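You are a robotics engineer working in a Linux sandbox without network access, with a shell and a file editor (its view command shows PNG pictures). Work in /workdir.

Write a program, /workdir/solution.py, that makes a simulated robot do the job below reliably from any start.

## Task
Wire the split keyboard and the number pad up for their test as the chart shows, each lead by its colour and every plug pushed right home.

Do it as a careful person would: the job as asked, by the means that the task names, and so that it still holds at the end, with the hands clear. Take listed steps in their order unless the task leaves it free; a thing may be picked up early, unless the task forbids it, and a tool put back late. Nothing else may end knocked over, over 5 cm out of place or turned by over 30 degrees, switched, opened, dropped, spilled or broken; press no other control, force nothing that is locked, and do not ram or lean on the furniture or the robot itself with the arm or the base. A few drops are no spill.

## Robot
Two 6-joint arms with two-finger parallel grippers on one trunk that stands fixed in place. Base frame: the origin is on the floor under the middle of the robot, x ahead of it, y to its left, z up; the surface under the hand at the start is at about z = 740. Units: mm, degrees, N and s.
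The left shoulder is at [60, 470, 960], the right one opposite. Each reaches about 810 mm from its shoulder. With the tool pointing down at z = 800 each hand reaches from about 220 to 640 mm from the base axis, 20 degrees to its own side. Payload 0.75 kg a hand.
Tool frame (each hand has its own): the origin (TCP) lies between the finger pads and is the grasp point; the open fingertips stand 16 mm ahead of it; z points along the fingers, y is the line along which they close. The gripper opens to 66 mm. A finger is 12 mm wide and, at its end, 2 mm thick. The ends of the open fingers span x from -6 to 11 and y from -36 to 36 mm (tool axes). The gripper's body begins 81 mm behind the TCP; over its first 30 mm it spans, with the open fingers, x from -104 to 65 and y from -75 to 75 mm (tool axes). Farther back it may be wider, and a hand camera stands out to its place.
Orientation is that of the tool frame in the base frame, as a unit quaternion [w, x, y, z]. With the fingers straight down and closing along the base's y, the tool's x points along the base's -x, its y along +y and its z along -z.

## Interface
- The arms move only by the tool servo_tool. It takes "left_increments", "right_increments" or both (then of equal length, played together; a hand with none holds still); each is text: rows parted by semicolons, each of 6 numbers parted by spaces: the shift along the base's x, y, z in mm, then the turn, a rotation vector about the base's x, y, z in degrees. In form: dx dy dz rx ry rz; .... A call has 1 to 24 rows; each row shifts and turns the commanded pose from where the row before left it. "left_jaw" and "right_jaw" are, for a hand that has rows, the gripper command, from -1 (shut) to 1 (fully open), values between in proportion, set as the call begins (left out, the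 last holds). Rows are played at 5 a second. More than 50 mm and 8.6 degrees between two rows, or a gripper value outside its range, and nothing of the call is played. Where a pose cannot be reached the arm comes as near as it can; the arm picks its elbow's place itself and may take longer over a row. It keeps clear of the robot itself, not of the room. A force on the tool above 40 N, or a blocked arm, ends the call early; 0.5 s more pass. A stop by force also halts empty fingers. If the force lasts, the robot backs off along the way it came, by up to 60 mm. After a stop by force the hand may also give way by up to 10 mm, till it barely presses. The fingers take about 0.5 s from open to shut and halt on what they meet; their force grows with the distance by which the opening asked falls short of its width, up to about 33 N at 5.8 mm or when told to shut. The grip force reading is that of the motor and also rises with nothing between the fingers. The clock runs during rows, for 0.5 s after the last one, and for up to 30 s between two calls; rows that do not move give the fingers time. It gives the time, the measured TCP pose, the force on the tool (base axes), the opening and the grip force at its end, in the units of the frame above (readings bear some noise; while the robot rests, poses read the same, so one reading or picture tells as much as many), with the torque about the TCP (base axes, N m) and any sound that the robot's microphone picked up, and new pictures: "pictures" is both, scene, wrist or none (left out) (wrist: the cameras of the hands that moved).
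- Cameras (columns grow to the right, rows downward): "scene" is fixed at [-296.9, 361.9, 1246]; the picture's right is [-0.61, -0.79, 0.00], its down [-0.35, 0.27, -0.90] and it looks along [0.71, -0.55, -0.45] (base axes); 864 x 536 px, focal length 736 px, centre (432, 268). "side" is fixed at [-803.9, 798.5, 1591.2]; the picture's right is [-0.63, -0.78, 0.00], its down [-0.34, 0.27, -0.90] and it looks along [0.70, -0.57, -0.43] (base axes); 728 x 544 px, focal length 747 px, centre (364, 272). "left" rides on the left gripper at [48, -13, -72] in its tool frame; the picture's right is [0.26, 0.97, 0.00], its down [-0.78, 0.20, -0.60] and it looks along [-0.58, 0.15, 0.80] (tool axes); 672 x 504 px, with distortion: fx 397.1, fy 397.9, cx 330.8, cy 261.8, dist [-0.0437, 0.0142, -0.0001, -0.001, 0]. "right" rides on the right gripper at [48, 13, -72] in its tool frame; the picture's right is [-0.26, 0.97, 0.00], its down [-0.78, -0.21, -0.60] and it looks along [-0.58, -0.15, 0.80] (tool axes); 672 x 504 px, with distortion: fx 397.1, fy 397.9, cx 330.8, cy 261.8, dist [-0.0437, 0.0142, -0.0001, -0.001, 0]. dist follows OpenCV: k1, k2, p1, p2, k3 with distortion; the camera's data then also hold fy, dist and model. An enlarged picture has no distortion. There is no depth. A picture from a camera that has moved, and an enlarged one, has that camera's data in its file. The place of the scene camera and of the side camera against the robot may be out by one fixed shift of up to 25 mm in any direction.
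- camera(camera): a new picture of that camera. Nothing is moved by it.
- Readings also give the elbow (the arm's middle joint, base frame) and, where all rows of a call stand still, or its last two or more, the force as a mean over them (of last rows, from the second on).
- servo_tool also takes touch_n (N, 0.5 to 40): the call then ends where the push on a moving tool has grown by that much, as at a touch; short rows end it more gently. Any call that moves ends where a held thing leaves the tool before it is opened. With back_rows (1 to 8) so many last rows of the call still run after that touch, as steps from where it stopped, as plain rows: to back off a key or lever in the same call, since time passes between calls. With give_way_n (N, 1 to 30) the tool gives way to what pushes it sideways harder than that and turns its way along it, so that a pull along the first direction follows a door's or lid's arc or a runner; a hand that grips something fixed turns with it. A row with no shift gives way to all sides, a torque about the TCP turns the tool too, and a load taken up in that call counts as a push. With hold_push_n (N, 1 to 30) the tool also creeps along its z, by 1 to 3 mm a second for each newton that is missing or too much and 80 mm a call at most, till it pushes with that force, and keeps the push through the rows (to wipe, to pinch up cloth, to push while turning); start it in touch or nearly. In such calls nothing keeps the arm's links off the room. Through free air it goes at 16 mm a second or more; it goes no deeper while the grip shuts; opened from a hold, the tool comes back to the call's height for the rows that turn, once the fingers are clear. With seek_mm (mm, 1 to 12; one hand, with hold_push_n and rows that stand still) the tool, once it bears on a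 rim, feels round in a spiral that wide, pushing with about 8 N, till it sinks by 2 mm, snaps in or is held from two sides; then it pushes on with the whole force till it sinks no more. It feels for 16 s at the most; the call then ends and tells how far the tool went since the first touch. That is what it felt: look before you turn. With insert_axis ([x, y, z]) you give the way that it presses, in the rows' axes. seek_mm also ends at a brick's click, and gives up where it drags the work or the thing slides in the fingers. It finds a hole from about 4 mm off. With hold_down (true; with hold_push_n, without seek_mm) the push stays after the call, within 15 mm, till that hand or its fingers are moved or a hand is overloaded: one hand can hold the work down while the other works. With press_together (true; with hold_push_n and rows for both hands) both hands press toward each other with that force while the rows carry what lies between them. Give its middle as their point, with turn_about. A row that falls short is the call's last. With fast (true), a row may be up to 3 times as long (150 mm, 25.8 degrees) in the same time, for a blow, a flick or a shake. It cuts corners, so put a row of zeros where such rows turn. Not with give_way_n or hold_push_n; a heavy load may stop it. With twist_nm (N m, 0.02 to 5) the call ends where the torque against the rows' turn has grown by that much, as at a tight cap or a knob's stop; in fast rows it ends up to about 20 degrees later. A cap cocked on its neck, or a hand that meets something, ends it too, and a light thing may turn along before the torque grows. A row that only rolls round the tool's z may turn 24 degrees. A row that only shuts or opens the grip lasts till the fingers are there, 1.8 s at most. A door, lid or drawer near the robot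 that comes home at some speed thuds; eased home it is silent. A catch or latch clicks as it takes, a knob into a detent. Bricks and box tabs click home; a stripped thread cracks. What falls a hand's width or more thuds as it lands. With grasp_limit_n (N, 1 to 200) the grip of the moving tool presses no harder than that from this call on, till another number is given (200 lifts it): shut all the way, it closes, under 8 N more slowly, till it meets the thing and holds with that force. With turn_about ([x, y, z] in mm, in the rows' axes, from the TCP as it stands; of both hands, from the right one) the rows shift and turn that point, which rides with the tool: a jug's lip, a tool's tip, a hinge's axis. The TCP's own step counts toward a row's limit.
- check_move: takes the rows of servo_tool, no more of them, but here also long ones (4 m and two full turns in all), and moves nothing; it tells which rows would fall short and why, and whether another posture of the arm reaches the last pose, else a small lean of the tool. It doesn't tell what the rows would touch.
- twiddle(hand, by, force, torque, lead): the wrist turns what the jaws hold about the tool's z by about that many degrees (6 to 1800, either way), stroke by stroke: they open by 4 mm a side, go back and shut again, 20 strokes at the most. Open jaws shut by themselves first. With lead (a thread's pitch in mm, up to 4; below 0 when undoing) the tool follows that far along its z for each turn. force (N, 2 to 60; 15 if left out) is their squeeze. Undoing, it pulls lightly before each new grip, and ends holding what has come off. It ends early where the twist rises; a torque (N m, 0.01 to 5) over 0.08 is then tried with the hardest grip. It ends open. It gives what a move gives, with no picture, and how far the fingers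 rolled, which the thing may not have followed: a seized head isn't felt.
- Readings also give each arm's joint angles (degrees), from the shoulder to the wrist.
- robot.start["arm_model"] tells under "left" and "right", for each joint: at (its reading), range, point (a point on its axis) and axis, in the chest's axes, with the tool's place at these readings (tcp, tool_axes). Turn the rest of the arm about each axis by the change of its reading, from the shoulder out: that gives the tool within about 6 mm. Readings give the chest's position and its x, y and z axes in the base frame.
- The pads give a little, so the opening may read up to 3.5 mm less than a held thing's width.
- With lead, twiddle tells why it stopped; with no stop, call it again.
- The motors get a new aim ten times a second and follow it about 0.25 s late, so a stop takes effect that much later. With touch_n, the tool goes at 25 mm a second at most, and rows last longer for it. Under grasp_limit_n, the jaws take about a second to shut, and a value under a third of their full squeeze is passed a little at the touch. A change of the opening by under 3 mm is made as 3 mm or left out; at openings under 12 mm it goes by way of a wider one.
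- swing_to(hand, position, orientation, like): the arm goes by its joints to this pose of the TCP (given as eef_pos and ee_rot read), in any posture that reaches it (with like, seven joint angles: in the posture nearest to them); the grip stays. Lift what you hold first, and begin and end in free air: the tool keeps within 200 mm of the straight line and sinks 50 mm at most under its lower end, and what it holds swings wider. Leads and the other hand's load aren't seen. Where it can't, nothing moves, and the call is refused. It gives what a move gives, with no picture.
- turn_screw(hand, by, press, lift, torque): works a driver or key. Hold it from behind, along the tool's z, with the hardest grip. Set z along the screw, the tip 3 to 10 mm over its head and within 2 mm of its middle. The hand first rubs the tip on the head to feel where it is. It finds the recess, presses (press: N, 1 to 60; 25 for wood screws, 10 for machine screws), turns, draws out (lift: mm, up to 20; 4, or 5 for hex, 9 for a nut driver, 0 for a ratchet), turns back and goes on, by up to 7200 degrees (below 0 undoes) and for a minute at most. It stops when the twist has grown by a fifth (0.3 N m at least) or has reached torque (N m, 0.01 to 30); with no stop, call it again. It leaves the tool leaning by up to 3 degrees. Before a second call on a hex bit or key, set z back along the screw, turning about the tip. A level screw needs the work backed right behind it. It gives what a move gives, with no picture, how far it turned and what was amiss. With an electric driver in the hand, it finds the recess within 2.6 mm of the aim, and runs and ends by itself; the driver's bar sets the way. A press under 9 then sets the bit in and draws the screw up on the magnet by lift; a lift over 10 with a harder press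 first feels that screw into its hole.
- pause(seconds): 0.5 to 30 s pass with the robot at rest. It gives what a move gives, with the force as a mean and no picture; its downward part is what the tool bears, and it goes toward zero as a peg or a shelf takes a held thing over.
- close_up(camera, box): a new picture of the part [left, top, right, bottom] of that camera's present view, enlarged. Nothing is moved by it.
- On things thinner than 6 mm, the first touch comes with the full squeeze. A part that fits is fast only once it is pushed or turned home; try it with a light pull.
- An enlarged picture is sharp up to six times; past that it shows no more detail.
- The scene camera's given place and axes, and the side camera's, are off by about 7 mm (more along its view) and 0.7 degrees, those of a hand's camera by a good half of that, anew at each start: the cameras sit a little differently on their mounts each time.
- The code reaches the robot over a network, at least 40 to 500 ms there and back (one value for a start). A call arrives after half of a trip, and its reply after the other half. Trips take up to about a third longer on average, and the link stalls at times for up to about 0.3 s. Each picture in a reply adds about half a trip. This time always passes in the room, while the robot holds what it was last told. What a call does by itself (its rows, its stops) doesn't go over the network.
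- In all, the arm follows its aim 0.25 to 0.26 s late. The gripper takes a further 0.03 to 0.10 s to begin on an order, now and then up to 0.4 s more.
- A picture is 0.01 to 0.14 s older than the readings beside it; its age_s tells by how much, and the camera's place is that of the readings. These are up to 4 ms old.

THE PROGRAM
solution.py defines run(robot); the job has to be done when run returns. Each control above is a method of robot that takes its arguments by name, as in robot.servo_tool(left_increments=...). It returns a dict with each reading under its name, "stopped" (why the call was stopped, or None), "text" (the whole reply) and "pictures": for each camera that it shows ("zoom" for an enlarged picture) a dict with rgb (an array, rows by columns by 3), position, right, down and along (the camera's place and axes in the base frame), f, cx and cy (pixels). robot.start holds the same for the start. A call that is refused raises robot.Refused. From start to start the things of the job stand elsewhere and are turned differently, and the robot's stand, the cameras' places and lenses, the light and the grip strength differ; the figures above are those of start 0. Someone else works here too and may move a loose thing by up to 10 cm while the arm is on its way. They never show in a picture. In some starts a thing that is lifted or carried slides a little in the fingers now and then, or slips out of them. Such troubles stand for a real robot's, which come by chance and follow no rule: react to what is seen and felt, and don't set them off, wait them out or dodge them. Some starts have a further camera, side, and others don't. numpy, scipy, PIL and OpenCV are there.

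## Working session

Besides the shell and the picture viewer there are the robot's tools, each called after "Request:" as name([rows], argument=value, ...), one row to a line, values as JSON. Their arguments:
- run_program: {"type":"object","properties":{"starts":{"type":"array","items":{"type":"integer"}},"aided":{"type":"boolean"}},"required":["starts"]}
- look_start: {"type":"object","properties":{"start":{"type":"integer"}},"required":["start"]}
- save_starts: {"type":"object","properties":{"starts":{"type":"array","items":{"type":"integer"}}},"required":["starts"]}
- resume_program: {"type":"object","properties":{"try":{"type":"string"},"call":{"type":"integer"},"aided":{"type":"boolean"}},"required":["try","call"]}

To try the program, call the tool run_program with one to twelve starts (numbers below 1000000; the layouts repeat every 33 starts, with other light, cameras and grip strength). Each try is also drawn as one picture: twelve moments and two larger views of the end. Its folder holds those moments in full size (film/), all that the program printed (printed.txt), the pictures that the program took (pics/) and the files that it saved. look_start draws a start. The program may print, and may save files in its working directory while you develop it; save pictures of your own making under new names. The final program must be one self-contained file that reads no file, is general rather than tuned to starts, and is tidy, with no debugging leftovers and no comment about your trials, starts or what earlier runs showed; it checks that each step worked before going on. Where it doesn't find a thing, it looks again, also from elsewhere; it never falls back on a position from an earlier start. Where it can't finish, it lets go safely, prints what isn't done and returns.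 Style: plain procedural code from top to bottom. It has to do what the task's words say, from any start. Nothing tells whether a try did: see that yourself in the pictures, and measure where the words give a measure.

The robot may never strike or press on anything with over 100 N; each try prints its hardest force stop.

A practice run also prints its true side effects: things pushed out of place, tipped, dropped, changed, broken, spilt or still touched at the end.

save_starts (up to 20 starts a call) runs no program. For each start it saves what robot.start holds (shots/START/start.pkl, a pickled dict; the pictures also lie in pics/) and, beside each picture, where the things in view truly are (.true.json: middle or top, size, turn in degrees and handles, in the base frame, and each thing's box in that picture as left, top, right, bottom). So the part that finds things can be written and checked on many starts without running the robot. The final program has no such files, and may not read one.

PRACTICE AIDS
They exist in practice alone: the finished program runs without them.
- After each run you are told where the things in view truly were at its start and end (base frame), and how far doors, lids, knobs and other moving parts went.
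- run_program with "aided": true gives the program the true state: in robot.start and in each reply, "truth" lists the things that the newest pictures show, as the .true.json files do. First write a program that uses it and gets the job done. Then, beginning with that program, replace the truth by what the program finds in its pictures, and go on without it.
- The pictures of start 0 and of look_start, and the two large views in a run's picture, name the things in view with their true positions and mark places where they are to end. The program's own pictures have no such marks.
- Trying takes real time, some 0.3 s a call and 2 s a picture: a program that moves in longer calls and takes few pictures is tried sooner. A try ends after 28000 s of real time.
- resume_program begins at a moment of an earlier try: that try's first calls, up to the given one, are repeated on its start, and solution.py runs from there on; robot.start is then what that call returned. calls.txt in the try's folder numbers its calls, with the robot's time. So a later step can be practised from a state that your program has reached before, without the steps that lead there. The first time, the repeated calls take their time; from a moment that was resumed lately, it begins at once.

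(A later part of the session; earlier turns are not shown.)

```bash
cd /workdir; cat dev/job.py
```

```text
from table import *  # DEV

# ---------------------------------------------------------------- plugging in

FEEL = 4.5  # the push with which a pin feels for a mouth


def see_held(arm, plug):
    """Fits the plug in the fingers anew. Gives the enlarged view, or None if the plug isn't there."""
    if not holds(arm, plug):
        return None
    view, held = look(arm, place(arm['pose'], PINCH - (8, 0, 0)), 1.9), plug['held']
    square = frame(turn([0, np.arctan2(held[2, 0], -held[0, 0]), 0]) @ DOWN, held[:3, 3] * (1, 0, 1))
    doubt = np.r_[3, 0.6, 2, np.radians([2, 5, 1.5])]
    pose, quality = fit_plug(view, plug['kind'], plug['colour'], view['hand'] @ square, doubt)
    jot(view, 'plug', kind=plug['kind'], colour=plug['colour'], pose=pose, quality=quality, hidden=True)  # DEV
    plug['held'] = inverse(view['hand']) @ pose
    say('held', six(plug['held'], frame(DOWN)) * [-1, 1, -1, 1, 1, 1], quality)  # DEV
    return view if quality > 0.4 else None


def pin_tip(plug):
    return plug['held'] @ frame(origin=(PINS[plug['kind']][0], 0, 0))


def hand_for(plug, socket, tip):
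    """The hand's pose that holds the plug in line with a socket, its tip at this point from the mouth."""
    return mouth_of(socket) @ frame(turn([np.radians(socket['lean']), 0, 0]), tip) @ inverse(pin_tip(plug))


def tip_at(arm, plug, socket):
    """Where the tip of the held plug is, from the mouth of a socket."""
    return gap(mouth_of(socket), arm['pose'] @ pin_tip(plug))[:3]


def stand_for(arm):
    """Where a plug's tip is held, from a socket, so that the mouth shows between the fingers."""
    return np.array([-18, 0.57 * arm['mount'][1, 3], 0])


def see_both(arm, plug, socket, doubt):
    """Holds the plug before its socket and fits both anew, the face within a doubt of its depth. Tells whether both were seen."""
    for aside in (0, 4, -4):
        go(arm, hand_for(plug, socket, stand_for(arm) + (0, aside, 0)), stride=10)
        view = see_held(arm, plug)
        if view is None:
            return False
        parts = [place(view['hand'] @ plug['held'], part) for part in plug_parts(plug['kind'])]
        views = [hiding(each, parts, 0.3) for each in (view, look(arm))]
        face, found, shown = fit_face(views, socket['face'], socket['patches'], (6, 3, 1.5, 1), 0.7,
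                                      np.r_[doubt, 4, 4, np.radians([0.3] * 3)])
        for v in views: jot(v, 'face', pose=face, centres=[m['centre'] for m, _ in found])  # DEV
        say('face', six(face, socket['face']), shown, len(found), ''.join(m['name'][0] for m, _ in found), max([norm(m[2]) for m in D['misses']]), true(socket['device']))  # DEV
        if len(found) > 2 or shows_mouth(socket, found):
            socket['face'] = face
            return True
    return False


def touch_face(arm, plug, socket):
    """Touches the face with the pin, beside the mouth, and corrects its depth along the camera's line of sight."""
    sight = mouth_of(socket)[:3, 3] - (arm['pose'] @ arm['mount'])[:3, 3]
    beside = np.array([0, np.sign(stand_for(arm)[1]) * (8 + MOUTHS[plug['kind']][1] / 2), 0])
    go(arm, hand_for(plug, socket, beside + (2, 0, 0)), stride=6, free=False)
    go(arm, hand_for(plug, socket, beside + (tip_at(arm, plug, socket)[0] + 0.6, 0, 0)), push=(FEEL, 0, 0), stride=4, free=False)
    tip = tip_at(arm, plug, socket)
    say('touch', tip, tip - beside, arm['force'])  # DEV
    socket['face'] = moved(socket['face'], sight / sight[0] * tip[0])


def enter(arm, plug, socket):
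    """Feels the pin into the mouth with a light push, from one place after another. Tells whether it went in."""
    for spot in np.array([(0, 0, 0.4), (0, 0, 1.4), (0, 0, -0.6), (0, 1.1, 0.7), (0, -1.1, 0.1)]):
        settle(arm, hand_for(plug, socket, spot - (2.5, 0, 0)), (1.3, 0.6, 0.6), 3, pin_tip(plug)[:3, 3], stride=6)
        say('ready', spot, tip_at(arm, plug, socket))  # DEV
        go(arm, hand_for(plug, socket, spot + (0.7, 0, 0)), stride=3, free=False)
        drift = np.zeros(3)
        for step in range(6):
            tip = tip_at(arm, plug, socket)
            say('feel', step, tip, arm['force'])  # DEV
            if tip[0] > (1.4 if step < 3 else 0.5) or arm['snapped']:
                return True
            if step < 5:
                drift += 0.3 * np.clip(tip - spot, -2, 2) * (0, 1, 1)
                go(arm, hand_for(plug, socket, spot - drift + (0.6, 0, 0)), push=(FEEL * (tip[0] > -1.2 or step > 0), 0, 0), free=False)
    return False


def push_home(arm, plug, socket):
    """Pushes the plug in along its axis, harder and harder, rocks it if it sticks, and pushes once more when it has snapped."""
    length, force, tip = PINS[plug['kind']][0], 5, tip_at(arm, plug, socket)
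    axis = (tip - np.clip(tip, -1.2, 1.2)) * (0, 1, 1)
    rocks = [(0, 0, 0), (0, 0, 2), (0, 0, -2), (0, 2, 0), (0, -2, 0)]
    for _ in range(25):
        home, ahead = arm['snapped'], np.clip(length - 1 - tip[0], 1, 6 if force < 10 else 1)
        stopped = go(arm, hand_for(plug, socket, axis + rocks[0] + (tip[0] + ahead, 0, 0)), push=(force, 0, 0), stride=5, free=False)['stopped']
        before, tip = tip, tip_at(arm, plug, socket)
        say('push', force, rocks[0], tip, arm['snapped'], arm['force'], 'STOPPED' if stopped else '')  # DEV
        if not arm['snapped'] and (tip[0] < before[0] + 2.5 or tip[0] > length - 2):
            if force < 26 and len(rocks) == 5 and not stopped:
                force += 7
            else:
                force = max(5, force - 4 * bool(stopped))
                rocks.pop(0)
        if home or not rocks or not holds(arm, plug) or (force > 19 and tip[0] < 1.8):
            break


def insert(arm, plug, socket):
    """Brings the held plug to its socket and pushes it in. Tells whether it is in, home or not."""
    arm['snapped'] = False
    view = see_held(arm, plug)
    if view is None or is_covered(cover_on(view, plug['kind'], view['hand'] @ plug['held']), plug['grip']['behind']):
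        return False
    start, hand = arm['pose'], moved(hand_for(plug, socket, stand_for(arm)), (-12, 0, 12))
    go(arm, moved(start, (min(0, hand[0, 3] - 28 - start[0, 3]), 0, 0)), moved(hand, (-28, 0, CARRY - hand[2, 3])), hand, stride=25)
    say('carried', arm['pose'][:3, 3] - hand[:3, 3])  # DEV
    if norm(arm['pose'][:3, 3] - hand[:3, 3]) > 22 or not see_both(arm, plug, socket, 3):
        return False
    for _ in range(3):
        touch_face(arm, plug, socket)
        if not see_both(arm, plug, socket, 0.1):
            return False
        if enter(arm, plug, socket):
            push_home(arm, plug, socket)
        tip = tip_at(arm, plug, socket)
        say('TRY', plug['kind'], socket['device'], arm['side'], socket['tilt'], 'home', arm['snapped'], tip)  # DEV
        if not arm['snapped']: look(arm, place(arm['pose'], PINCH - (8, 0, 0)), 1.9); say('true', true(socket['device']), true(plug['colour'] + ' ' + plug['kind'] + ' plug'))  # DEV
        if arm['snapped'] or tip[0] > PINS[plug['kind']][0] / 2 + 1:
            return True
        inside = arm['pose']
        go(arm, hand_for(plug, socket, tip * (0, 1, 1) - (4, 0, 0)), stride=6, free=False)
        if not see_both(arm, plug, socket, 3):
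            if tip[0] > 2:  # the pin sticks, and the keyboard has come along
                go(arm, inside, stride=6, push=(8, 0, 0), free=False)
            return tip[0] > 2
    return False


def push_again(arm, socket):
    """Takes hold of a plug that stands out of its socket and pushes it home. Tells whether it got hold of it."""
    kind, hand = socket['kind'], hand_pose((0, 0, 0), 0, socket['tilt'])
    plug = {'kind': kind, 'colour': socket['colour'], 'grip': {'behind': HOLD, 'width': BODIES[kind][0]},
            'held': inverse(moved(hand, (-HOLD, 0, -1) - place(hand, PINCH)))}
    hand = hand_for(plug, socket, (PINS[kind][0] - socket['out'], 0, 0))
    settle(arm, backed(hand, 0, 20), 1.5, 2, opening=BODIES[kind][0] + 13)
    settle(arm, hand, 1, 2, stride=6)
    play(arm, [arm['aim']] * 4, 0)
    arm['snapped'], held = False, see_held(arm, plug) is not None
    if held:
        push_home(arm, plug, socket)
    say('PUSH AGAIN', socket['out'], held, arm['snapped'])  # DEV
    let_go(arm, BODIES[kind][0])
    return held


# ---------------------------------------------------------------- the job

CHART = [('black', 'tester', 'POWER'), ('black', 'supply', 'OUT'),  # the two ends of each lead, the left one first
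         ('white', 'tester', 'MIC'), ('white', 'microphone', 'OUT'),
         ('yellow', 'number pad', 'USB'), ('yellow', 'tester', 'PAD'),
         ('blue', 'left half', 'USB'), ('blue', 'tester', 'KEYS'),
         ('red', 'right half', 'LINK'), ('red', 'left half', 'LINK')]


def working_order(job, sockets):
    """The sockets in the order to serve them in.

    A lead that is in lies over those that are not, and a plug that was carried across it would wind its lead round it.
    So the leads go in from right to left, and a right plug that lies beyond one of them is first drawn through under it.
    """
    def push(socket):
        outward = np.sign(mouth_of(socket)[1, 3] - mouth_of(mate_of(job, socket))[1, 3])
        return outward * (socket['plug']['pose'][1, 3] - mouth_of(socket)[1, 3]) if socket['plug'] else np.inf

    order = []
    for left, right in zip(sockets[::2], sockets[1::2]):
        if left['kind'] == right['kind'] and left['plug'] and right['plug'] and left['plug']['pose'][1, 3] < right['plug']['pose'][1, 3]:
            left['plug'], right['plug'] = right['plug'], left['plug']
        y = mouth_of(right)[1, 3]
        last = max((mouth_of(socket)[1, 3] for socket in order if mouth_of(socket)[1, 3] < y), default=-np.inf)
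        if push(right) > y - last - 15:
            left['draw'] = min(y + 15, last + 75) + LEADS[left['colour']]
        order += sorted((left, right), key=push) if left['draw'] is None else [right, left] if 'usb' in left['kind'] else [left, right]
    say('ORDER', [(s['colour'], s['device'], s['draw'] and round(s['draw'])) for s in order])  # DEV
    return order


def check_socket(job, socket):
    """Looks at a socket and notes whether a plug is in it, how far that stands out and whether it is home. Tells whether it was seen.

    A plug is home if it was pushed home and has not come out since by more than the socket's 'limit'.
    """
    seen = face_again(take_arm(job, socket['side']), socket)
    if seen is None and survey(job, socket):
        seen = face_again(job['arms'][socket['side']], socket)
    if seen is None:
        return False
    view, empty = seen
    out = None if empty else gap_at(socket, view)
    say('OUT', out, socket['limit'])  # DEV
    if out is None:
        socket['filled'] = socket['home'] = socket['home'] and not empty
    else:
        socket.update(filled=True, out=out, home=socket['home'] and out < socket['limit'], limit=min(socket['limit'], out + 0.9))
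    return True


def fetch(job, socket):
    """Finds a socket's plug, frees it if need be, and takes it up with the hand that serves the socket. Gives the plug, or None."""
    missed, swept = [], []
    if mate_of(job, socket)['draw'] is not None:
        draw_lead(job, mate_of(job, socket))
    for _ in range(10):
        plug = find_plug(job, socket)
        if plug is None:
            return None
        say('PLUG', plug['colour'], plug['kind'], middle_of(plug['pose']), heading(plug['pose']), 'roll', roll_of(plug['pose']), socket['device'], 'room', row_line(job, plug['pose'][1, 3]) - middle_of(plug['pose'])[0], true(plug['colour'] + ' ' + socket['kind'] + ' plug'))  # DEV
        grip = min((make_grip(plug, behind, socket['tilt']) for behind in (HOLD, 13, 21)), key=lambda grip: round(grip['squeeze'] / 3))
        if plug['kind'] == socket['kind'] and not missed and grip['squeeze'] < 14 and can_take(job, socket['side'], plug['kind'], plug['pose'], grip):
            if pick_up(job, socket['side'], socket, grip):
                if socket['draw'] is not None:
                    draw_along(job, job['arms'][socket['side']], socket)
                return plug
            missed.append(grip['behind'])
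            if plug['kind'] == socket['kind']:
                continue
        shift_plug(job, socket, free_places(job, socket), missed, swept)
    return None


def plug_in(job, socket):
    """Sees to it that a socket has its plug home. Tells whether anything had to be done."""
    for attempt in range(5):
        if not check_socket(job, socket) or socket['home'] or attempt == 4:
            return attempt > 0
        socket['limit'] = 1.2
        if socket['filled']:
            socket['home'] = push_again(job['arms'][socket['side']], socket)
            continue
        arm, plug = job['arms'][socket['side']], fetch(job, socket)
        if plug is None:
            return True
        socket['filled'], socket['home'] = insert(arm, plug, socket), arm['snapped']
        if socket['filled'] or not holds(arm, plug):
            let_go(arm, plug['grip']['width'])
        else:
            go(arm, backed(arm['pose'], 15, 0), backed(arm['pose'], 40, CARRY - arm['pose'][2, 3]), stride=15)
            put_down(arm, plug, next(free_places(job, socket), plug['pose']))
            if 'screws' in FACES[socket['device']]:
                push_to_rail(job, socket['device'])


def make_job(robot):
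    job = {'arms': {side: make_arm(robot, side) for side in PARK}, 'chance': np.random.default_rng(0), 'sockets': []}
    for colour, device, label in CHART:
        kind, across = FACES[device]['sockets'][label]
        job['sockets'].append({'colour': colour, 'device': device, 'label': label, 'kind': kind, 'across': across, 'filled': False,
                               'home': False, 'limit': 0, 'plug': None, 'hints': [], 'draw': None, 'moves': 0, 'sense': 1})
    return job


def prepare(job):
    """Finds the devices, their sockets and the plugs. Gives the sockets that can be served, in the order to serve them in."""
    for arm in job['arms'].values():
        calibrate(arm)
    if not find_row(job):
        return []
    for device in FACES:
        if 'screws' in FACES[device]:
            push_to_rail(job, device)
        for socket in sorted(job['sockets'], key=lambda socket: socket['across']):
            if socket['device'] == device:
                survey(job, socket)
    sockets = [socket for socket in job['sockets'] if 'face' in socket and 'face' in mate_of(job, socket)]
    for stand in STANDS[4::-1]:
        overview(job, sockets, *stand)
    for socket in sorted(sockets, key=lambda socket: -max(socket['hints'], key=lambda hint: hint[0], default=(0, (0, 0)))[1][1]):
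        find_plug(job, socket)
    return working_order(job, sockets)


def wire_up(job, order):
    """Goes through the sockets, and again as long as any of them needed work: a plug may have been pulled out meanwhile."""
    for _ in range(4):
        busy = False
        for socket in order:
            if job.get('at') not in (None, (socket['colour'], socket['device'])): continue  # DEV
            job['at'] = (socket['colour'], socket['device']); checkpoint(socket['colour'] + ' ' + socket['device'], job); job['at'] = None  # DEV
            busy |= plug_in(job, socket)
            say('RESULT', socket['colour'], socket['device'], socket['home'])  # DEV
            if D['calls'] > 1500: return  # DEV
        if not busy:
            return


def run(robot):
    robot = Spy(robot)  # DEV
    job = restore(robot) or make_job(robot)  # DEV-ALT job = make_job(robot)
    try:
        job['order'] = prepare(job) if 'order' not in job else job['order']  # DEV
        wire_up(job, wanted(job['order']))  # DEV-ALT wire_up(job, prepare(job))
    except robot.Refused as refusal:
        print('Stopped, as the robot refused a call:', refusal)
        for arm in job['arms'].values():
            if arm['pose'][2, 3] < CARRY + 10:
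                let_go(arm, 16)
    for side, arm in job['arms'].items():
        fly(arm, hand_pose(PARK[side]), OPEN)
    for socket in job['sockets']:
        if not socket['home']:
            print('Not done: the %(colour)s lead is not in the %(label)s socket of the %(device)s.' % socket)
```

```bash
cd /workdir; cat dev/table.py
```

```text
from devices import *  # DEV

# ---------------------------------------------------------------- finding the plugs on the table

STANDS = list(itertools.product((-10, -24, 0), (460, 300, 120, -60, -240)))  # for overviews: the hand's tilt, its y from the tester's
# Trials in fitting a plug, the likeliest first: how it stands, its roll, the doubt of that and the doubt of its height.
FLAT_TRIALS = (('', 0, 3, 10), ('', -35, 15, 10), ('', 35, 15, 10), (ON_EDGE, 0, 15, 10))
ROUND_TRIALS = (('', 0, 3, 10), ('', 0, 3, 0.5))


def bench(job):
    """The corners of the table before the devices."""
    return job['places']['tester'][:2] + BENCH


def middle_of(pose):
    return place(pose, MIDDLE)


def row_line(job, y):
    """How far ahead the devices' faces stand at this place along the row."""
    return np.min([np.where(abs(y - middle) < 76, x, job['places']['tester'][0]) for x, middle, _ in job['places'].values()], 0)


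def filled_at(job):
    """Where along the row plugs are in."""
    return np.array([mouth_of(socket)[1, 3] for socket in job['sockets'] if socket['filled']])


def mate_of(job, socket):
    return next(other for other in job['sockets'] if other['colour'] == socket['colour'] and other is not socket)


def spots_near(job, view, socket, point, radius):
    """Where plugs of a socket's colour seem to lie within a radius of a point: (score, pose), the best first."""
    low, high = np.clip(point[:2] + np.outer((-1, 1), (1, 1)) * (radius + 60), *(bench(job) + [(-50, 0), (70, 50)]))
    spots = spot_plugs(view, socket['kind'], socket['colour'], np.int32(low), np.int32(high))
    return [(score, pose) for score, pose in spots if norm(middle_of(pose)[:2] - point[:2]) < radius]


def best_fit(view, colour, kinds, guesses):
    """The plug that the view bears out best, of these kinds and near one of these poses, or None."""
    fits = []
    for kind, guess in itertools.product(sorted(kinds), guesses):
        for rank, (stance, roll, roll_doubt, height_doubt) in enumerate(FLAT_TRIALS if 'usb' in kind else ROUND_TRIALS):
            start = guess @ frame(turn([np.radians(roll - roll_of(guess)), 0, 0]))
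            pose, quality = fit_plug(view, kind + stance, colour, start, np.r_[10, 10, height_doubt, np.radians([roll_doubt, 3, 10])])
            if colour == 'black' and not rank:  # its rim shines, so it looks smaller and farther than it is
                pose = moved(pose, 0.026 * (view['pose'][:3, 3] - middle_of(pose)))
            if abs(middle_of(pose)[2] - TABLE - 8) < 19 and abs(roll_of(pose)) < 47:
                fits.append((quality - 0.08 * bool(rank), {'colour': colour, 'kind': kind + stance, 'pose': pose}))
    quality, plug = max(fits, key=lambda fit: fit[0], default=(0, None))
    if plug: jot(view, 'plug', quality=quality, **plug)  # DEV
    if plug: say('   fit', colour, plug['kind'], middle_of(plug['pose']), heading(plug['pose']), 'roll', roll_of(plug['pose']), quality, sorted([round(float(f[0]), 2) for f in fits])[::-1][1:5])  # DEV
    return plug if quality > 0.48 else None


def over(job, point, side):
    """Takes a hand, if it can the one of this side, to where its camera looks down on a point of the table. Gives its arm, or None."""
    x, y = np.clip(point[:2], bench(job)[0] + (0, 100), (row_line(job, point[1]) - 45, np.inf))
    poses = [backed(hand_pose((max(x, 225), y, 885), yaw, tilt), back, 0)
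             for tilt, back in ((-15, 5), (0, 15), (15, 45), (30, 90)) for yaw in (0, 45, -45)]
    if not can_reach(job['arms'][side], poses[3]):
        side = 'left' if y > 0 else 'right'
    for pose in poses:
        if can_reach(job['arms'][side], pose):
            fly(take_arm(job, side), pose, OPEN)
            return job['arms'][side]
    return None


def look_down_on(job, socket, point, radius):
    """Looks from above for a socket's plug near a point. Gives the plug, with the clutter around it, or None."""
    arm, mate = over(job, point, socket['side']), mate_of(job, socket)
    if arm is None:
        return None
    view = look(arm)
    spots = spots_near(job, view, socket, point, radius)
    say('down on', socket['colour'], point, radius, [(round(float(s), 2), np.int32(middle_of(p)[:2] - point[:2])) for s, p in spots])  # DEV
    for score, guess in spots[:3]:
        middle = middle_of(guess)
        if mate['filled'] and norm(middle[:2] - mouth_of(mate)[:2, 3]) < 75 and abs((heading(guess) + 90) % 180 - 90) < 20:
            continue
        if not mate['filled'] and mate['plug'] and norm(middle - middle_of(mate['plug']['pose'])) < 45:
            continue
        if norm(middle[:2] - point[:2]) > 55:
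            socket['hints'].append((1 + score, middle, 50))
            continue
        near, kinds = look(arm, middle, 2.5), {socket['kind'], socket['kind'] if mate['filled'] else mate['kind']}
        plug = best_fit(near, socket['colour'], kinds, (guess, guess @ frame(turn([0, 0, np.pi]), 2 * MIDDLE)))
        if plug and plug['kind'].startswith(socket['kind']):
            return {**plug, 'clutter': clutter_around(plug, [near, view]), 'cover': cover_on(near, plug['kind'], plug['pose'])}
    return None


def overview(job, sockets, tilt, y):
    """Looks at a part of the table from high up, and notes for these sockets where their plugs may lie."""
    centre = job['places']['tester'] + (-200, y, 0)
    arm = take_arm(job, 'left' if centre[1] > 0 else 'right')
    fly(arm, hand_pose((max(centre[0], 230), centre[1], 1000), 0, tilt), OPEN)
    view = look(arm)
    for socket in sockets:
        outward = np.sign(mouth_of(socket)[1, 3] - mouth_of(mate_of(job, socket))[1, 3])
        for score, pose in spots_near(job, view, socket, centre + (80, 0, 0), 260)[:4]:
            beyond = outward * (pose[1, 3] - mouth_of(socket)[1, 3])
            socket['hints'].append((score + np.clip(beyond + 90, -200, 0) / 400, middle_of(pose), 55))
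            jot(view, 'points', points=[middle_of(pose)])  # DEV
    say('overview', tilt, y, [[(round(float(h[0]), 2), *np.int32(h[1][:2])) for h in s['hints']] for s in sockets][:1])  # DEV


def find_plug(job, socket):
    """Looks for a socket's free plug: where it was last seen, and then all over the table. Gives the plug, or None."""
    last, socket['plug'] = socket['plug'], None
    expected = (last['pose'] if last else mouth_of(socket))[1, 3] - job['places']['tester'][1]
    stands = sorted(STANDS, key=lambda stand: abs(stand[1] - expected) + 8 * abs(stand[0] + 10))
    hints, tried = socket['hints'], []
    if last:
        hints.append((2, middle_of(last['pose']), 130))
    while not socket['plug'] and len(tried) < 12 and (hints or stands):
        hints.sort(key=lambda hint: hint[0])
        if stands and (not hints or hints[-1][0] < 0.3 + 0.02 * len(stands)):
            overview(job, [socket], *stands.pop(0))
            continue
        _, point, radius = hints.pop()
        if all(norm(point - other) > 25 for other in tried):
            tried.append(point)
            socket['plug'] = look_down_on(job, socket, point, radius)
    hints.clear()
    return socket['plug']


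# ---------------------------------------------------------------- taking plugs up and laying them down
# A grip: how far behind its shoulder a plug is held, the hand's tilt, its lean to the side, whether it is turned
# about, and the room between the plug and each open finger.

HOLD = 17.0  # how far behind its shoulder a plug is best held


def clutter_points(plug):
    return place(level_frame(plug['pose']), np.c_[plug['clutter'], np.zeros(len(plug['clutter']))])


def make_grip(plug, behind, tilt, lean=0, turned=0):
    """A grip whose open fingers keep inside the clutter around the plug; 'squeeze' tells how tight that is."""
    width = BODIES[plug['kind']][0] if behind < BODY + 5 else CORD + 1
    along, across = plug['clutter'].T
    gaps = [sign * across[(abs(along + behind) < 7) & (sign * across > width / 2 + 3 * (behind > BODY))] - width / 2 for sign in (1, -1)]
    gaps = np.array([np.sort(np.r_[each, np.full(9, 99)])[8] for each in gaps])
    left, right = np.clip(gaps - 2, 3, 6.5 if abs(lean) < 20 else 4)
    return {'behind': behind, 'tilt': tilt, 'lean': lean, 'turned': turned, 'width': width,
            'opening': width + left + right, 'aside': (left - right) / 2,
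            'squeeze': np.clip(9 - gaps, 0, 6).sum() + 16 * is_covered(plug['cover'], behind)}


def backed(hand, back, up):
    """The hand drawn back and up, square to the line along which its fingers close."""
    ahead = np.cross(hand[:3, 1], (0, 0, 1))
    return moved(hand, (up * np.cross(ahead, hand[:3, 1]) - back * ahead) / norm(ahead))


def grasp_pose(kind, pose, grip):
    """The hand's pose for a grip on a plug that lies at this pose, with the open fingertips just down on the table."""
    askew = np.degrees(np.arcsin(pose[2, :2])) * (1, 'usb' in kind)  # its cord may hold it tipped or rolled
    pitch, roll = np.clip(askew, (-18, -24), (18, 24)) * (abs(askew) > 6) * (grip['behind'] < BODY) * np.cos(np.radians(grip['turned']))
    hand = hand_pose((0, 0, 0), heading(pose) + grip['turned'], grip['tilt'] + pitch, grip['lean'] + roll)
    hand = moved(hand, place(level_frame(pose), (-grip['behind'], grip['aside'], 0)) - place(hand, PINCH))
    lowest = place(hand, np.vstack(both_fingers(FINGER[:4], grip['opening'])))[:, 2].min()
    return backed(hand, 0, middle_of(pose)[2] - BODIES[kind][1] / 2 - abs(askew[1]) / 12 - lowest)


def can_take(job, side, kind, pose, grip):
    """Whether a hand can come down on a plug with this grip, clear of the table, the devices and the plugs that are in."""
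    hand = grasp_pose(kind, pose, grip)
    x, y, z = place(hand, np.vstack(both_fingers(FINGER, grip['opening']) + [GRIPPER, CAMERA])).T
    room = row_line(job, y) - x - 5
    room -= 42 * ((abs(y[:, None] - filled_at(job)) < 24).any(1) & (z > TABLE + 15))
    capsule = place(inverse(hand), job['places']['microphone'] + CAPSULE)
    return (room[z < TABLE + 85].min() > 0 and place(hand, GRIPPER)[:, 2].min() > TABLE + 15
            and not (abs(capsule - (-20, 0, -160)) < (95, 85, 95)).all(1).any()
            and all(can_reach(job['arms'][side], backed(hand, *way)) for way in ((0, 0), (15, 32), (0, 70))))


def look_close(job, arm, socket, hand):
    """Looks at a socket's plug from a pose of the hand just over it and fits it anew. Tells whether it still lies there."""
    plug = socket['plug']
    fly(arm, hand, 45)
    view = look(arm, middle_of(plug['pose']), 1.6)
    guesses = [moved(plug['pose'], middle_of(pose) - middle_of(plug['pose']))
               for _, pose in spots_near(job, view, socket, middle_of(plug['pose']), 35)[:2]]
    for farther in (0, -0.06, 0.06):
        seen = best_fit(view, plug['colour'], {socket['kind']},
                        [moved(pose, farther * (middle_of(pose) - view['pose'][:3, 3])) for pose in guesses + [plug['pose']]])
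        if seen:
            plug.update(seen)
            return True
    return False


def let_go(arm, width):
    """Eases the push off, opens the fingers just enough and takes them away upward."""
    hand = arm['pose']
    go(arm, hand, free=False)
    play(arm, [arm['aim']] * 2, width + 12)
    go(arm, backed(hand, 2, 20), backed(hand, 20, 75), stride=20)


def holds(arm, plug):
    return -4.5 < arm['width'] - plug['grip']['width'] < (0.5 if plug['grip']['behind'] < BODY else 1.5)


def note_drawn(job, socket, y):
    """Notes that a socket's plug was drawn this far to the left, and where that has taken the lead's other plug."""
    socket['draw'], other = None, mate_of(job, socket)['plug']
    if other:
        other['pose'][1, 3] = max(other['pose'][1, 3], y - LEADS[socket['colour']])


def draw_along(job, arm, socket):
    """Draws a lead to the left by its held plug, so that its other plug passes under the leads that are in."""
    hand = arm['pose']
    x = np.clip(hand[0, 3], 270, row_line(job, hand[1, 3]) - 85)
    poses = [frame(hand[:3, :3], (x, y, hand[2, 3])) for y in np.arange(socket['draw'] - 7, hand[1, 3], -15)]
    go(arm, next((pose for pose in poses if can_reach(arm, pose)), hand), stride=20)
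    say('DRAW', hand[:3, 3], arm['pose'][:3, 3], socket['draw'])  # DEV
    note_drawn(job, socket, arm['pose'][1, 3])


def pick_up(job, side, socket, grip):
    """Takes a socket's plug off the table and lifts it. Tells whether it is in the fingers."""
    arm, plug = take_arm(job, side), socket['plug']
    say('PICK', side, {k: round(float(v), 1) for k, v in grip.items()})  # DEV
    plug['grip'], kind, roll = grip, plug['kind'], roll_of(plug['pose'])
    hand = grasp_pose(kind, plug['pose'], grip)
    if not look_close(job, arm, socket, backed(hand, 15 - max(0, grip['behind'] - 25) * np.cos(np.radians(grip['turned'])), 32)):
        return False
    if plug['kind'] != kind or (abs(roll_of(plug['pose']) - roll) > 12 and not can_take(job, side, kind, plug['pose'], grip)):
        return False
    hand = grasp_pose(kind, plug['pose'], grip)
    settle(arm, backed(hand, 0, 17), 1.5, 2, opening=grip['opening'])
    if norm(arm['pose'][:3, 3] - backed(hand, 0, 17)[:3, 3]) > 9:
        return False
    go(arm, backed(hand, 0, -3.5), stride=3.5, free=False)
    say('down', six(arm['pose'], hand))  # DEV
    go(arm, moved(arm['pose'], (0, 0, 0.4)), free=False)
    play(arm, [arm['aim']] * 4, 0)
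    plug['held'] = inverse(arm['pose']) @ plug['pose']
    say('gripped', arm['width'], holds(arm, plug), six(plug['held'], frame(DOWN)) * [-1, 1, -1, 1, 1, 1])  # DEV
    if not holds(arm, plug):
        let_go(arm, grip['opening'] - 10)
        return False
    along, across = plug['clutter'].T
    beside = (along > 5 - grip['behind']) & (along < PINS[kind][0]) & (abs(across) < BODIES[kind][0] / 2 + 4)
    if min(np.sum(beside & (across > 0)), np.sum(beside & (across < 0))) > 12 or len(plug['cover']) > 60:  # it lies under a lead
        back = np.r_[-along[beside], plug['cover']].max() + PINS[kind][0]
        hand = moved(hand, plug['pose'][:3, 0] * (-back, -back, 0) + (0, 0, 2))
        say('BACK OUT')  # DEV
        go(arm, hand, stride=10, free=False)
    go(arm, backed(hand, 0, CARRY - hand[2, 3] if grip['behind'] < BODY else 35), stride=20)
    return holds(arm, plug)


def put_down(arm, plug, pose, lean=0):
    """Lays the held plug on the table, placed and turned as the pose is."""
    hand = grasp_pose(plug['kind'], pose, {**plug['grip'], 'lean': lean, 'aside': 0, 'opening': plug['grip']['width']})
    go(arm, moved(hand, (0, 0, arm['pose'][2, 3] - hand[2, 3])), moved(hand, (0, 0, 16)), stride=25)
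    for height in (9, 4, -1, -6, -11, -16):
        if go(arm, moved(hand, (0, 0, height)), stride=3, free=False)['stopped'] or arm['pose'][2, 3] > hand[2, 3] + height + 2.5:
            break
    say('put', height, arm['pose'][:3, 3] - hand[:3, 3])  # DEV
    go(arm, moved(arm['pose'], (0, 0, 1.5 + abs(lean) / 10)), free=False)
    let_go(arm, plug['grip']['width'])
    plug['pose'] = pose


def laid(x, y, z, yaw):
    return frame(turn([0, 0, np.radians(yaw)]), (x, y, z)) @ frame(origin=-MIDDLE)


def free_places(job, socket):
    """Places on the table where the hand that serves a socket could take its plug, the best first."""
    plug, mate, (low, high) = socket['plug'], mate_of(job, socket), bench(job)
    clutter, filled = clutter_points(plug)[::4], filled_at(job)
    grip = make_grip({**plug, 'clutter': np.zeros((0, 2)), 'cover': np.zeros(0)}, HOLD, socket['tilt'])
    old, goal, ranked = middle_of(plug['pose']), mouth_of(socket)[:3, 3] - (120, 0, 0), []
    limits = (90, 45, 20) if plug['kind'] == socket['kind'] else (0,)  # to its heading; straight ahead, the hand has most room to lean
    for x, y, most in itertools.product(np.arange(280, high[0] - 50, 15), np.arange(low[1] + 120, high[1] - 50, 20), limits):
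        new = laid(x, y, old[2], np.clip(heading(plug['pose']), -most, most))
        way, around = middle_of(new) - old, place(inverse(new), clutter)
        crowd = np.sum((abs(around[:, 0] + 12) < 32) & (abs(around[:, 1]) < 24))
        crossings = np.sum((filled - y) * (filled - goal[1]) < 0) * (x > high[0] - 170)
        taut = mate['filled'] and norm(place(new, (-60, 0, 0)) - mouth_of(mate)[:3, 3] + (60, 0, 0)) > LEADS[plug['colour']] - 100
        buckled = way @ plug['pose'][:3, 0] < -80 and new[:3, 0] @ plug['pose'][:3, 0] > 0.6
        cost = norm(way) + 0.6 * norm(middle_of(new) - goal) + 20 * np.sqrt(crowd) + (90 - most) / 2 + 150 * (crossings + taut + buckled)
        if norm(way) > 25:
            ranked.append((cost + (15 + 15 * socket['moves']) * job['chance'].random(), new))
    socket['moves'] += 1
    ranked.sort(key=lambda entry: entry[0])
    for swings, count in (((-25, 25, 0), 90), ((0,), 600)):  # its cord may swing a plug round when it is let go
        for _, new in ranked[:count]:
            away = np.sign(new[1, 3] - job['arms'][socket['side']]['pivots'][0, 1])
            if all(can_take(job, socket['side'], plug['kind'], moved(new, shift) @ frame(turn([0, 0, np.radians(swing)])), grip)
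                   for swing in swings for shift in ((-15, 0, 0), (15, 30 * away, 0))):
                yield new


def far_places(job, socket):
    """Places for a socket's plug so far to the left that its lead is drawn through, the best first."""
    old, high = middle_of(socket['plug']['pose']), bench(job)[1]
    others = [middle_of(other['plug']['pose']) for other in job['sockets'] if other['plug'] and other is not socket and not other['filled']]
    spots = [np.array((x, min(socket['draw'], high[1] - 50), old[2])) for x in np.arange(280, high[0] - 70, 15)]
    spots.sort(key=lambda spot: abs(spot[0] - old[0]) - 3 * min([80] + [norm(spot - other) for other in others]))
    return [laid(*spot, yaw) for yaw in (90, 60) for spot in spots]


def move_plug(job, socket, places, missed):
    """Lays a socket's plug on the first of these places that a hand can take it to. Tells whether any hand got at it.

    A flat plug that stands on edge is rolled over on the way: the hand takes its cord leaning one way and lays it down leaning the other.
    """
    plug, ways = socket['plug'], []
    sense = socket['sense'] * (plug['kind'] != socket['kind'])
    leans = (0, 15, -15, 30, -30) if sense else (0, 8, -8, 15, -15)
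    for behind, tilt, lean, turned in itertools.product((HOLD, 9, 24, 39, 47), (20, 5, 30, -10), leans, (0, 180)):
        grip, roll = make_grip(plug, behind, tilt, lean, turned), -sense if turned else sense
        cost = grip['squeeze'] + abs(lean) / 3 + abs(tilt - 20 * (not sense)) / 20 + turned / 60 + abs(behind - HOLD) / 10
        cost += sum(8 * (abs(behind - other) < 10) for other in missed) + len(missed) * job['chance'].random()
        cost += 0.6 * roll * lean * (behind > BODY)
        ways += [(cost + (side != socket['side']), side, grip, 43 * roll) for side in PARK]
    ways = (way[1:] for way in sorted(ways, key=lambda way: way[0]) if can_take(job, way[1], plug['kind'], plug['pose'], way[2]))
    ways = list(itertools.islice(ways, 16))
    for new in itertools.islice(places, 60 if ways else 0):
        for side, grip, lean in ways:
            if can_take(job, side, plug['kind'], new, {**grip, 'lean': lean}):
                say('MOVE to', six(new), lean)  # DEV
                if pick_up(job, side, socket, grip):
                    put_down(job['arms'][side], plug, new, lean)
                    socket['sense'] *= -1 if sense else 1  # if its cord stands it up again, the other way is the right one
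                    missed.clear()
                else:
                    missed.append(grip['behind'])
                return True
    return False


def sweep_spot(job, plug, swept):
    """How far behind a plug to sweep its cord: the nearest place not yet tried where the fingers can get at it."""
    def cost(behind):
        x, y, _ = place(plug['pose'], (-behind, 0, 0))
        return behind + 200 * max(x > row_line(job, y) - 3, np.any(abs(y - filled_at(job)) < 32)) + 70 * swept.count(behind)

    swept.append(min((34, 48, 62, 90, 120, 150, 180), key=cost))
    return swept[-1]


def sweep(job, socket, behind):
    """Sweeps a plug that no hand can take toward the middle of the table, with the shut fingertips set down beside its cord."""
    plug, spot = socket['plug'], place(socket['plug']['pose'], (-behind, 0, 0))
    room = row_line(job, spot[1]) - spot[0]
    way, corner, tilts, length = (-1, HEEL, (40, 32, 25), 70 - room) if room < spot[0] - 230 else (1, TOE, (-15, -25, -32), 280 - spot[0])
    others = clutter_points(plug) - middle_of(plug['pose'])
    free = np.sort(np.r_[way * others[(abs(others[:, 1]) < 22) & (way * others[:, 0] > 12), 0], np.full(9, 200)])[8] - 20
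    length = max(np.clip(free, length - 24, length), 25)

    def hand_at(tilt):
        hand, (x, y, z) = hand_pose((0, 0, 0), 0, tilt), place(plug['pose'], (-behind, 0, -BODIES[plug['kind']][1] / 2))
        return moved(hand, (min(x - way * (2 + behind / 7), row_line(job, y) + 6), y, z) - place(hand, corner))

    options = [(side, tilt) for tilt in tilts for side in (('left', 'right') if spot[1] > 0 else ('right', 'left'))]
    options = [(side, tilt) for reach in (length + 7, 0) for side, tilt in options
               if all(can_reach(job['arms'][side], moved(hand_at(tilt), (shift * way, 0, 0))) for shift in (-8, reach))]
    if not options:
        return
    side, tilt = options[0]
    say('SWEEP', side, tilt, way, 'behind', behind, 'room', room, 'length', length)  # DEV
    arm = take_arm(job, side)
    look_close(job, arm, socket, moved(hand_at(tilt), middle_of(plug['pose']) - spot + (min(0, 45 * way), 0, 45)))
    hand = hand_at(tilt)
    above = moved(hand, (-17 * np.tan(np.radians(max(0, tilt - 19))), 0, 17))  # from here the fingers' edges slide down past a face
    go(arm, moved(above, (40 * way, arm['pose'][1, 3] - above[1, 3], 35)), moved(above, (40 * way, 0, 35)), opening=0)
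    settle(arm, moved(above, (16 * way, 0, 3)), 1.5, 2)
    go(arm, above, stride=3.5, free=False)
    hand[0, 3] += way * max(0, way * (arm['pose'][0, 3] - above[0, 3]) - 2)
    go(arm, moved(hand, (0, 0, -1)), stride=3.5, free=False)
    say('set down', arm['pose'][:3, 3] - hand_at(tilt)[:3, 3])  # DEV
    hand[2, 3], far = arm['pose'][2, 3] + 0.5, way * (length + 0.4 * max(0, behind - 50))
    go(arm, moved(hand, (far + 4 * way, 0, 0)), stride=10, free=False)
    go(arm, moved(hand, (far, 0, 15)), moved(hand, (far, 0, 90)))
    plug['pose'] = moved(plug['pose'], (way * length * 34 / behind, 0, 0))


def shift_plug(job, socket, places, missed, swept):
    """Moves a socket's plug to one of these places, or else sweeps it to where it can be taken. Tells whether it was moved."""
    if len(missed) < 4 and move_plug(job, socket, places, missed):
        return not missed
    sweep(job, socket, sweep_spot(job, socket['plug'], swept))
    missed.clear()
    return False


def draw_lead(job, socket):
    """Draws a lead through by laying this socket's plug down far to the left; carried straight back, it would twist the lead."""
    missed, swept = [], []
    for _ in range(6):
        if not find_plug(job, socket):
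            break
        if shift_plug(job, socket, far_places(job, socket), missed, swept):
            note_drawn(job, socket, socket['plug']['pose'][1, 3])
            break
    socket['draw'] = None
```

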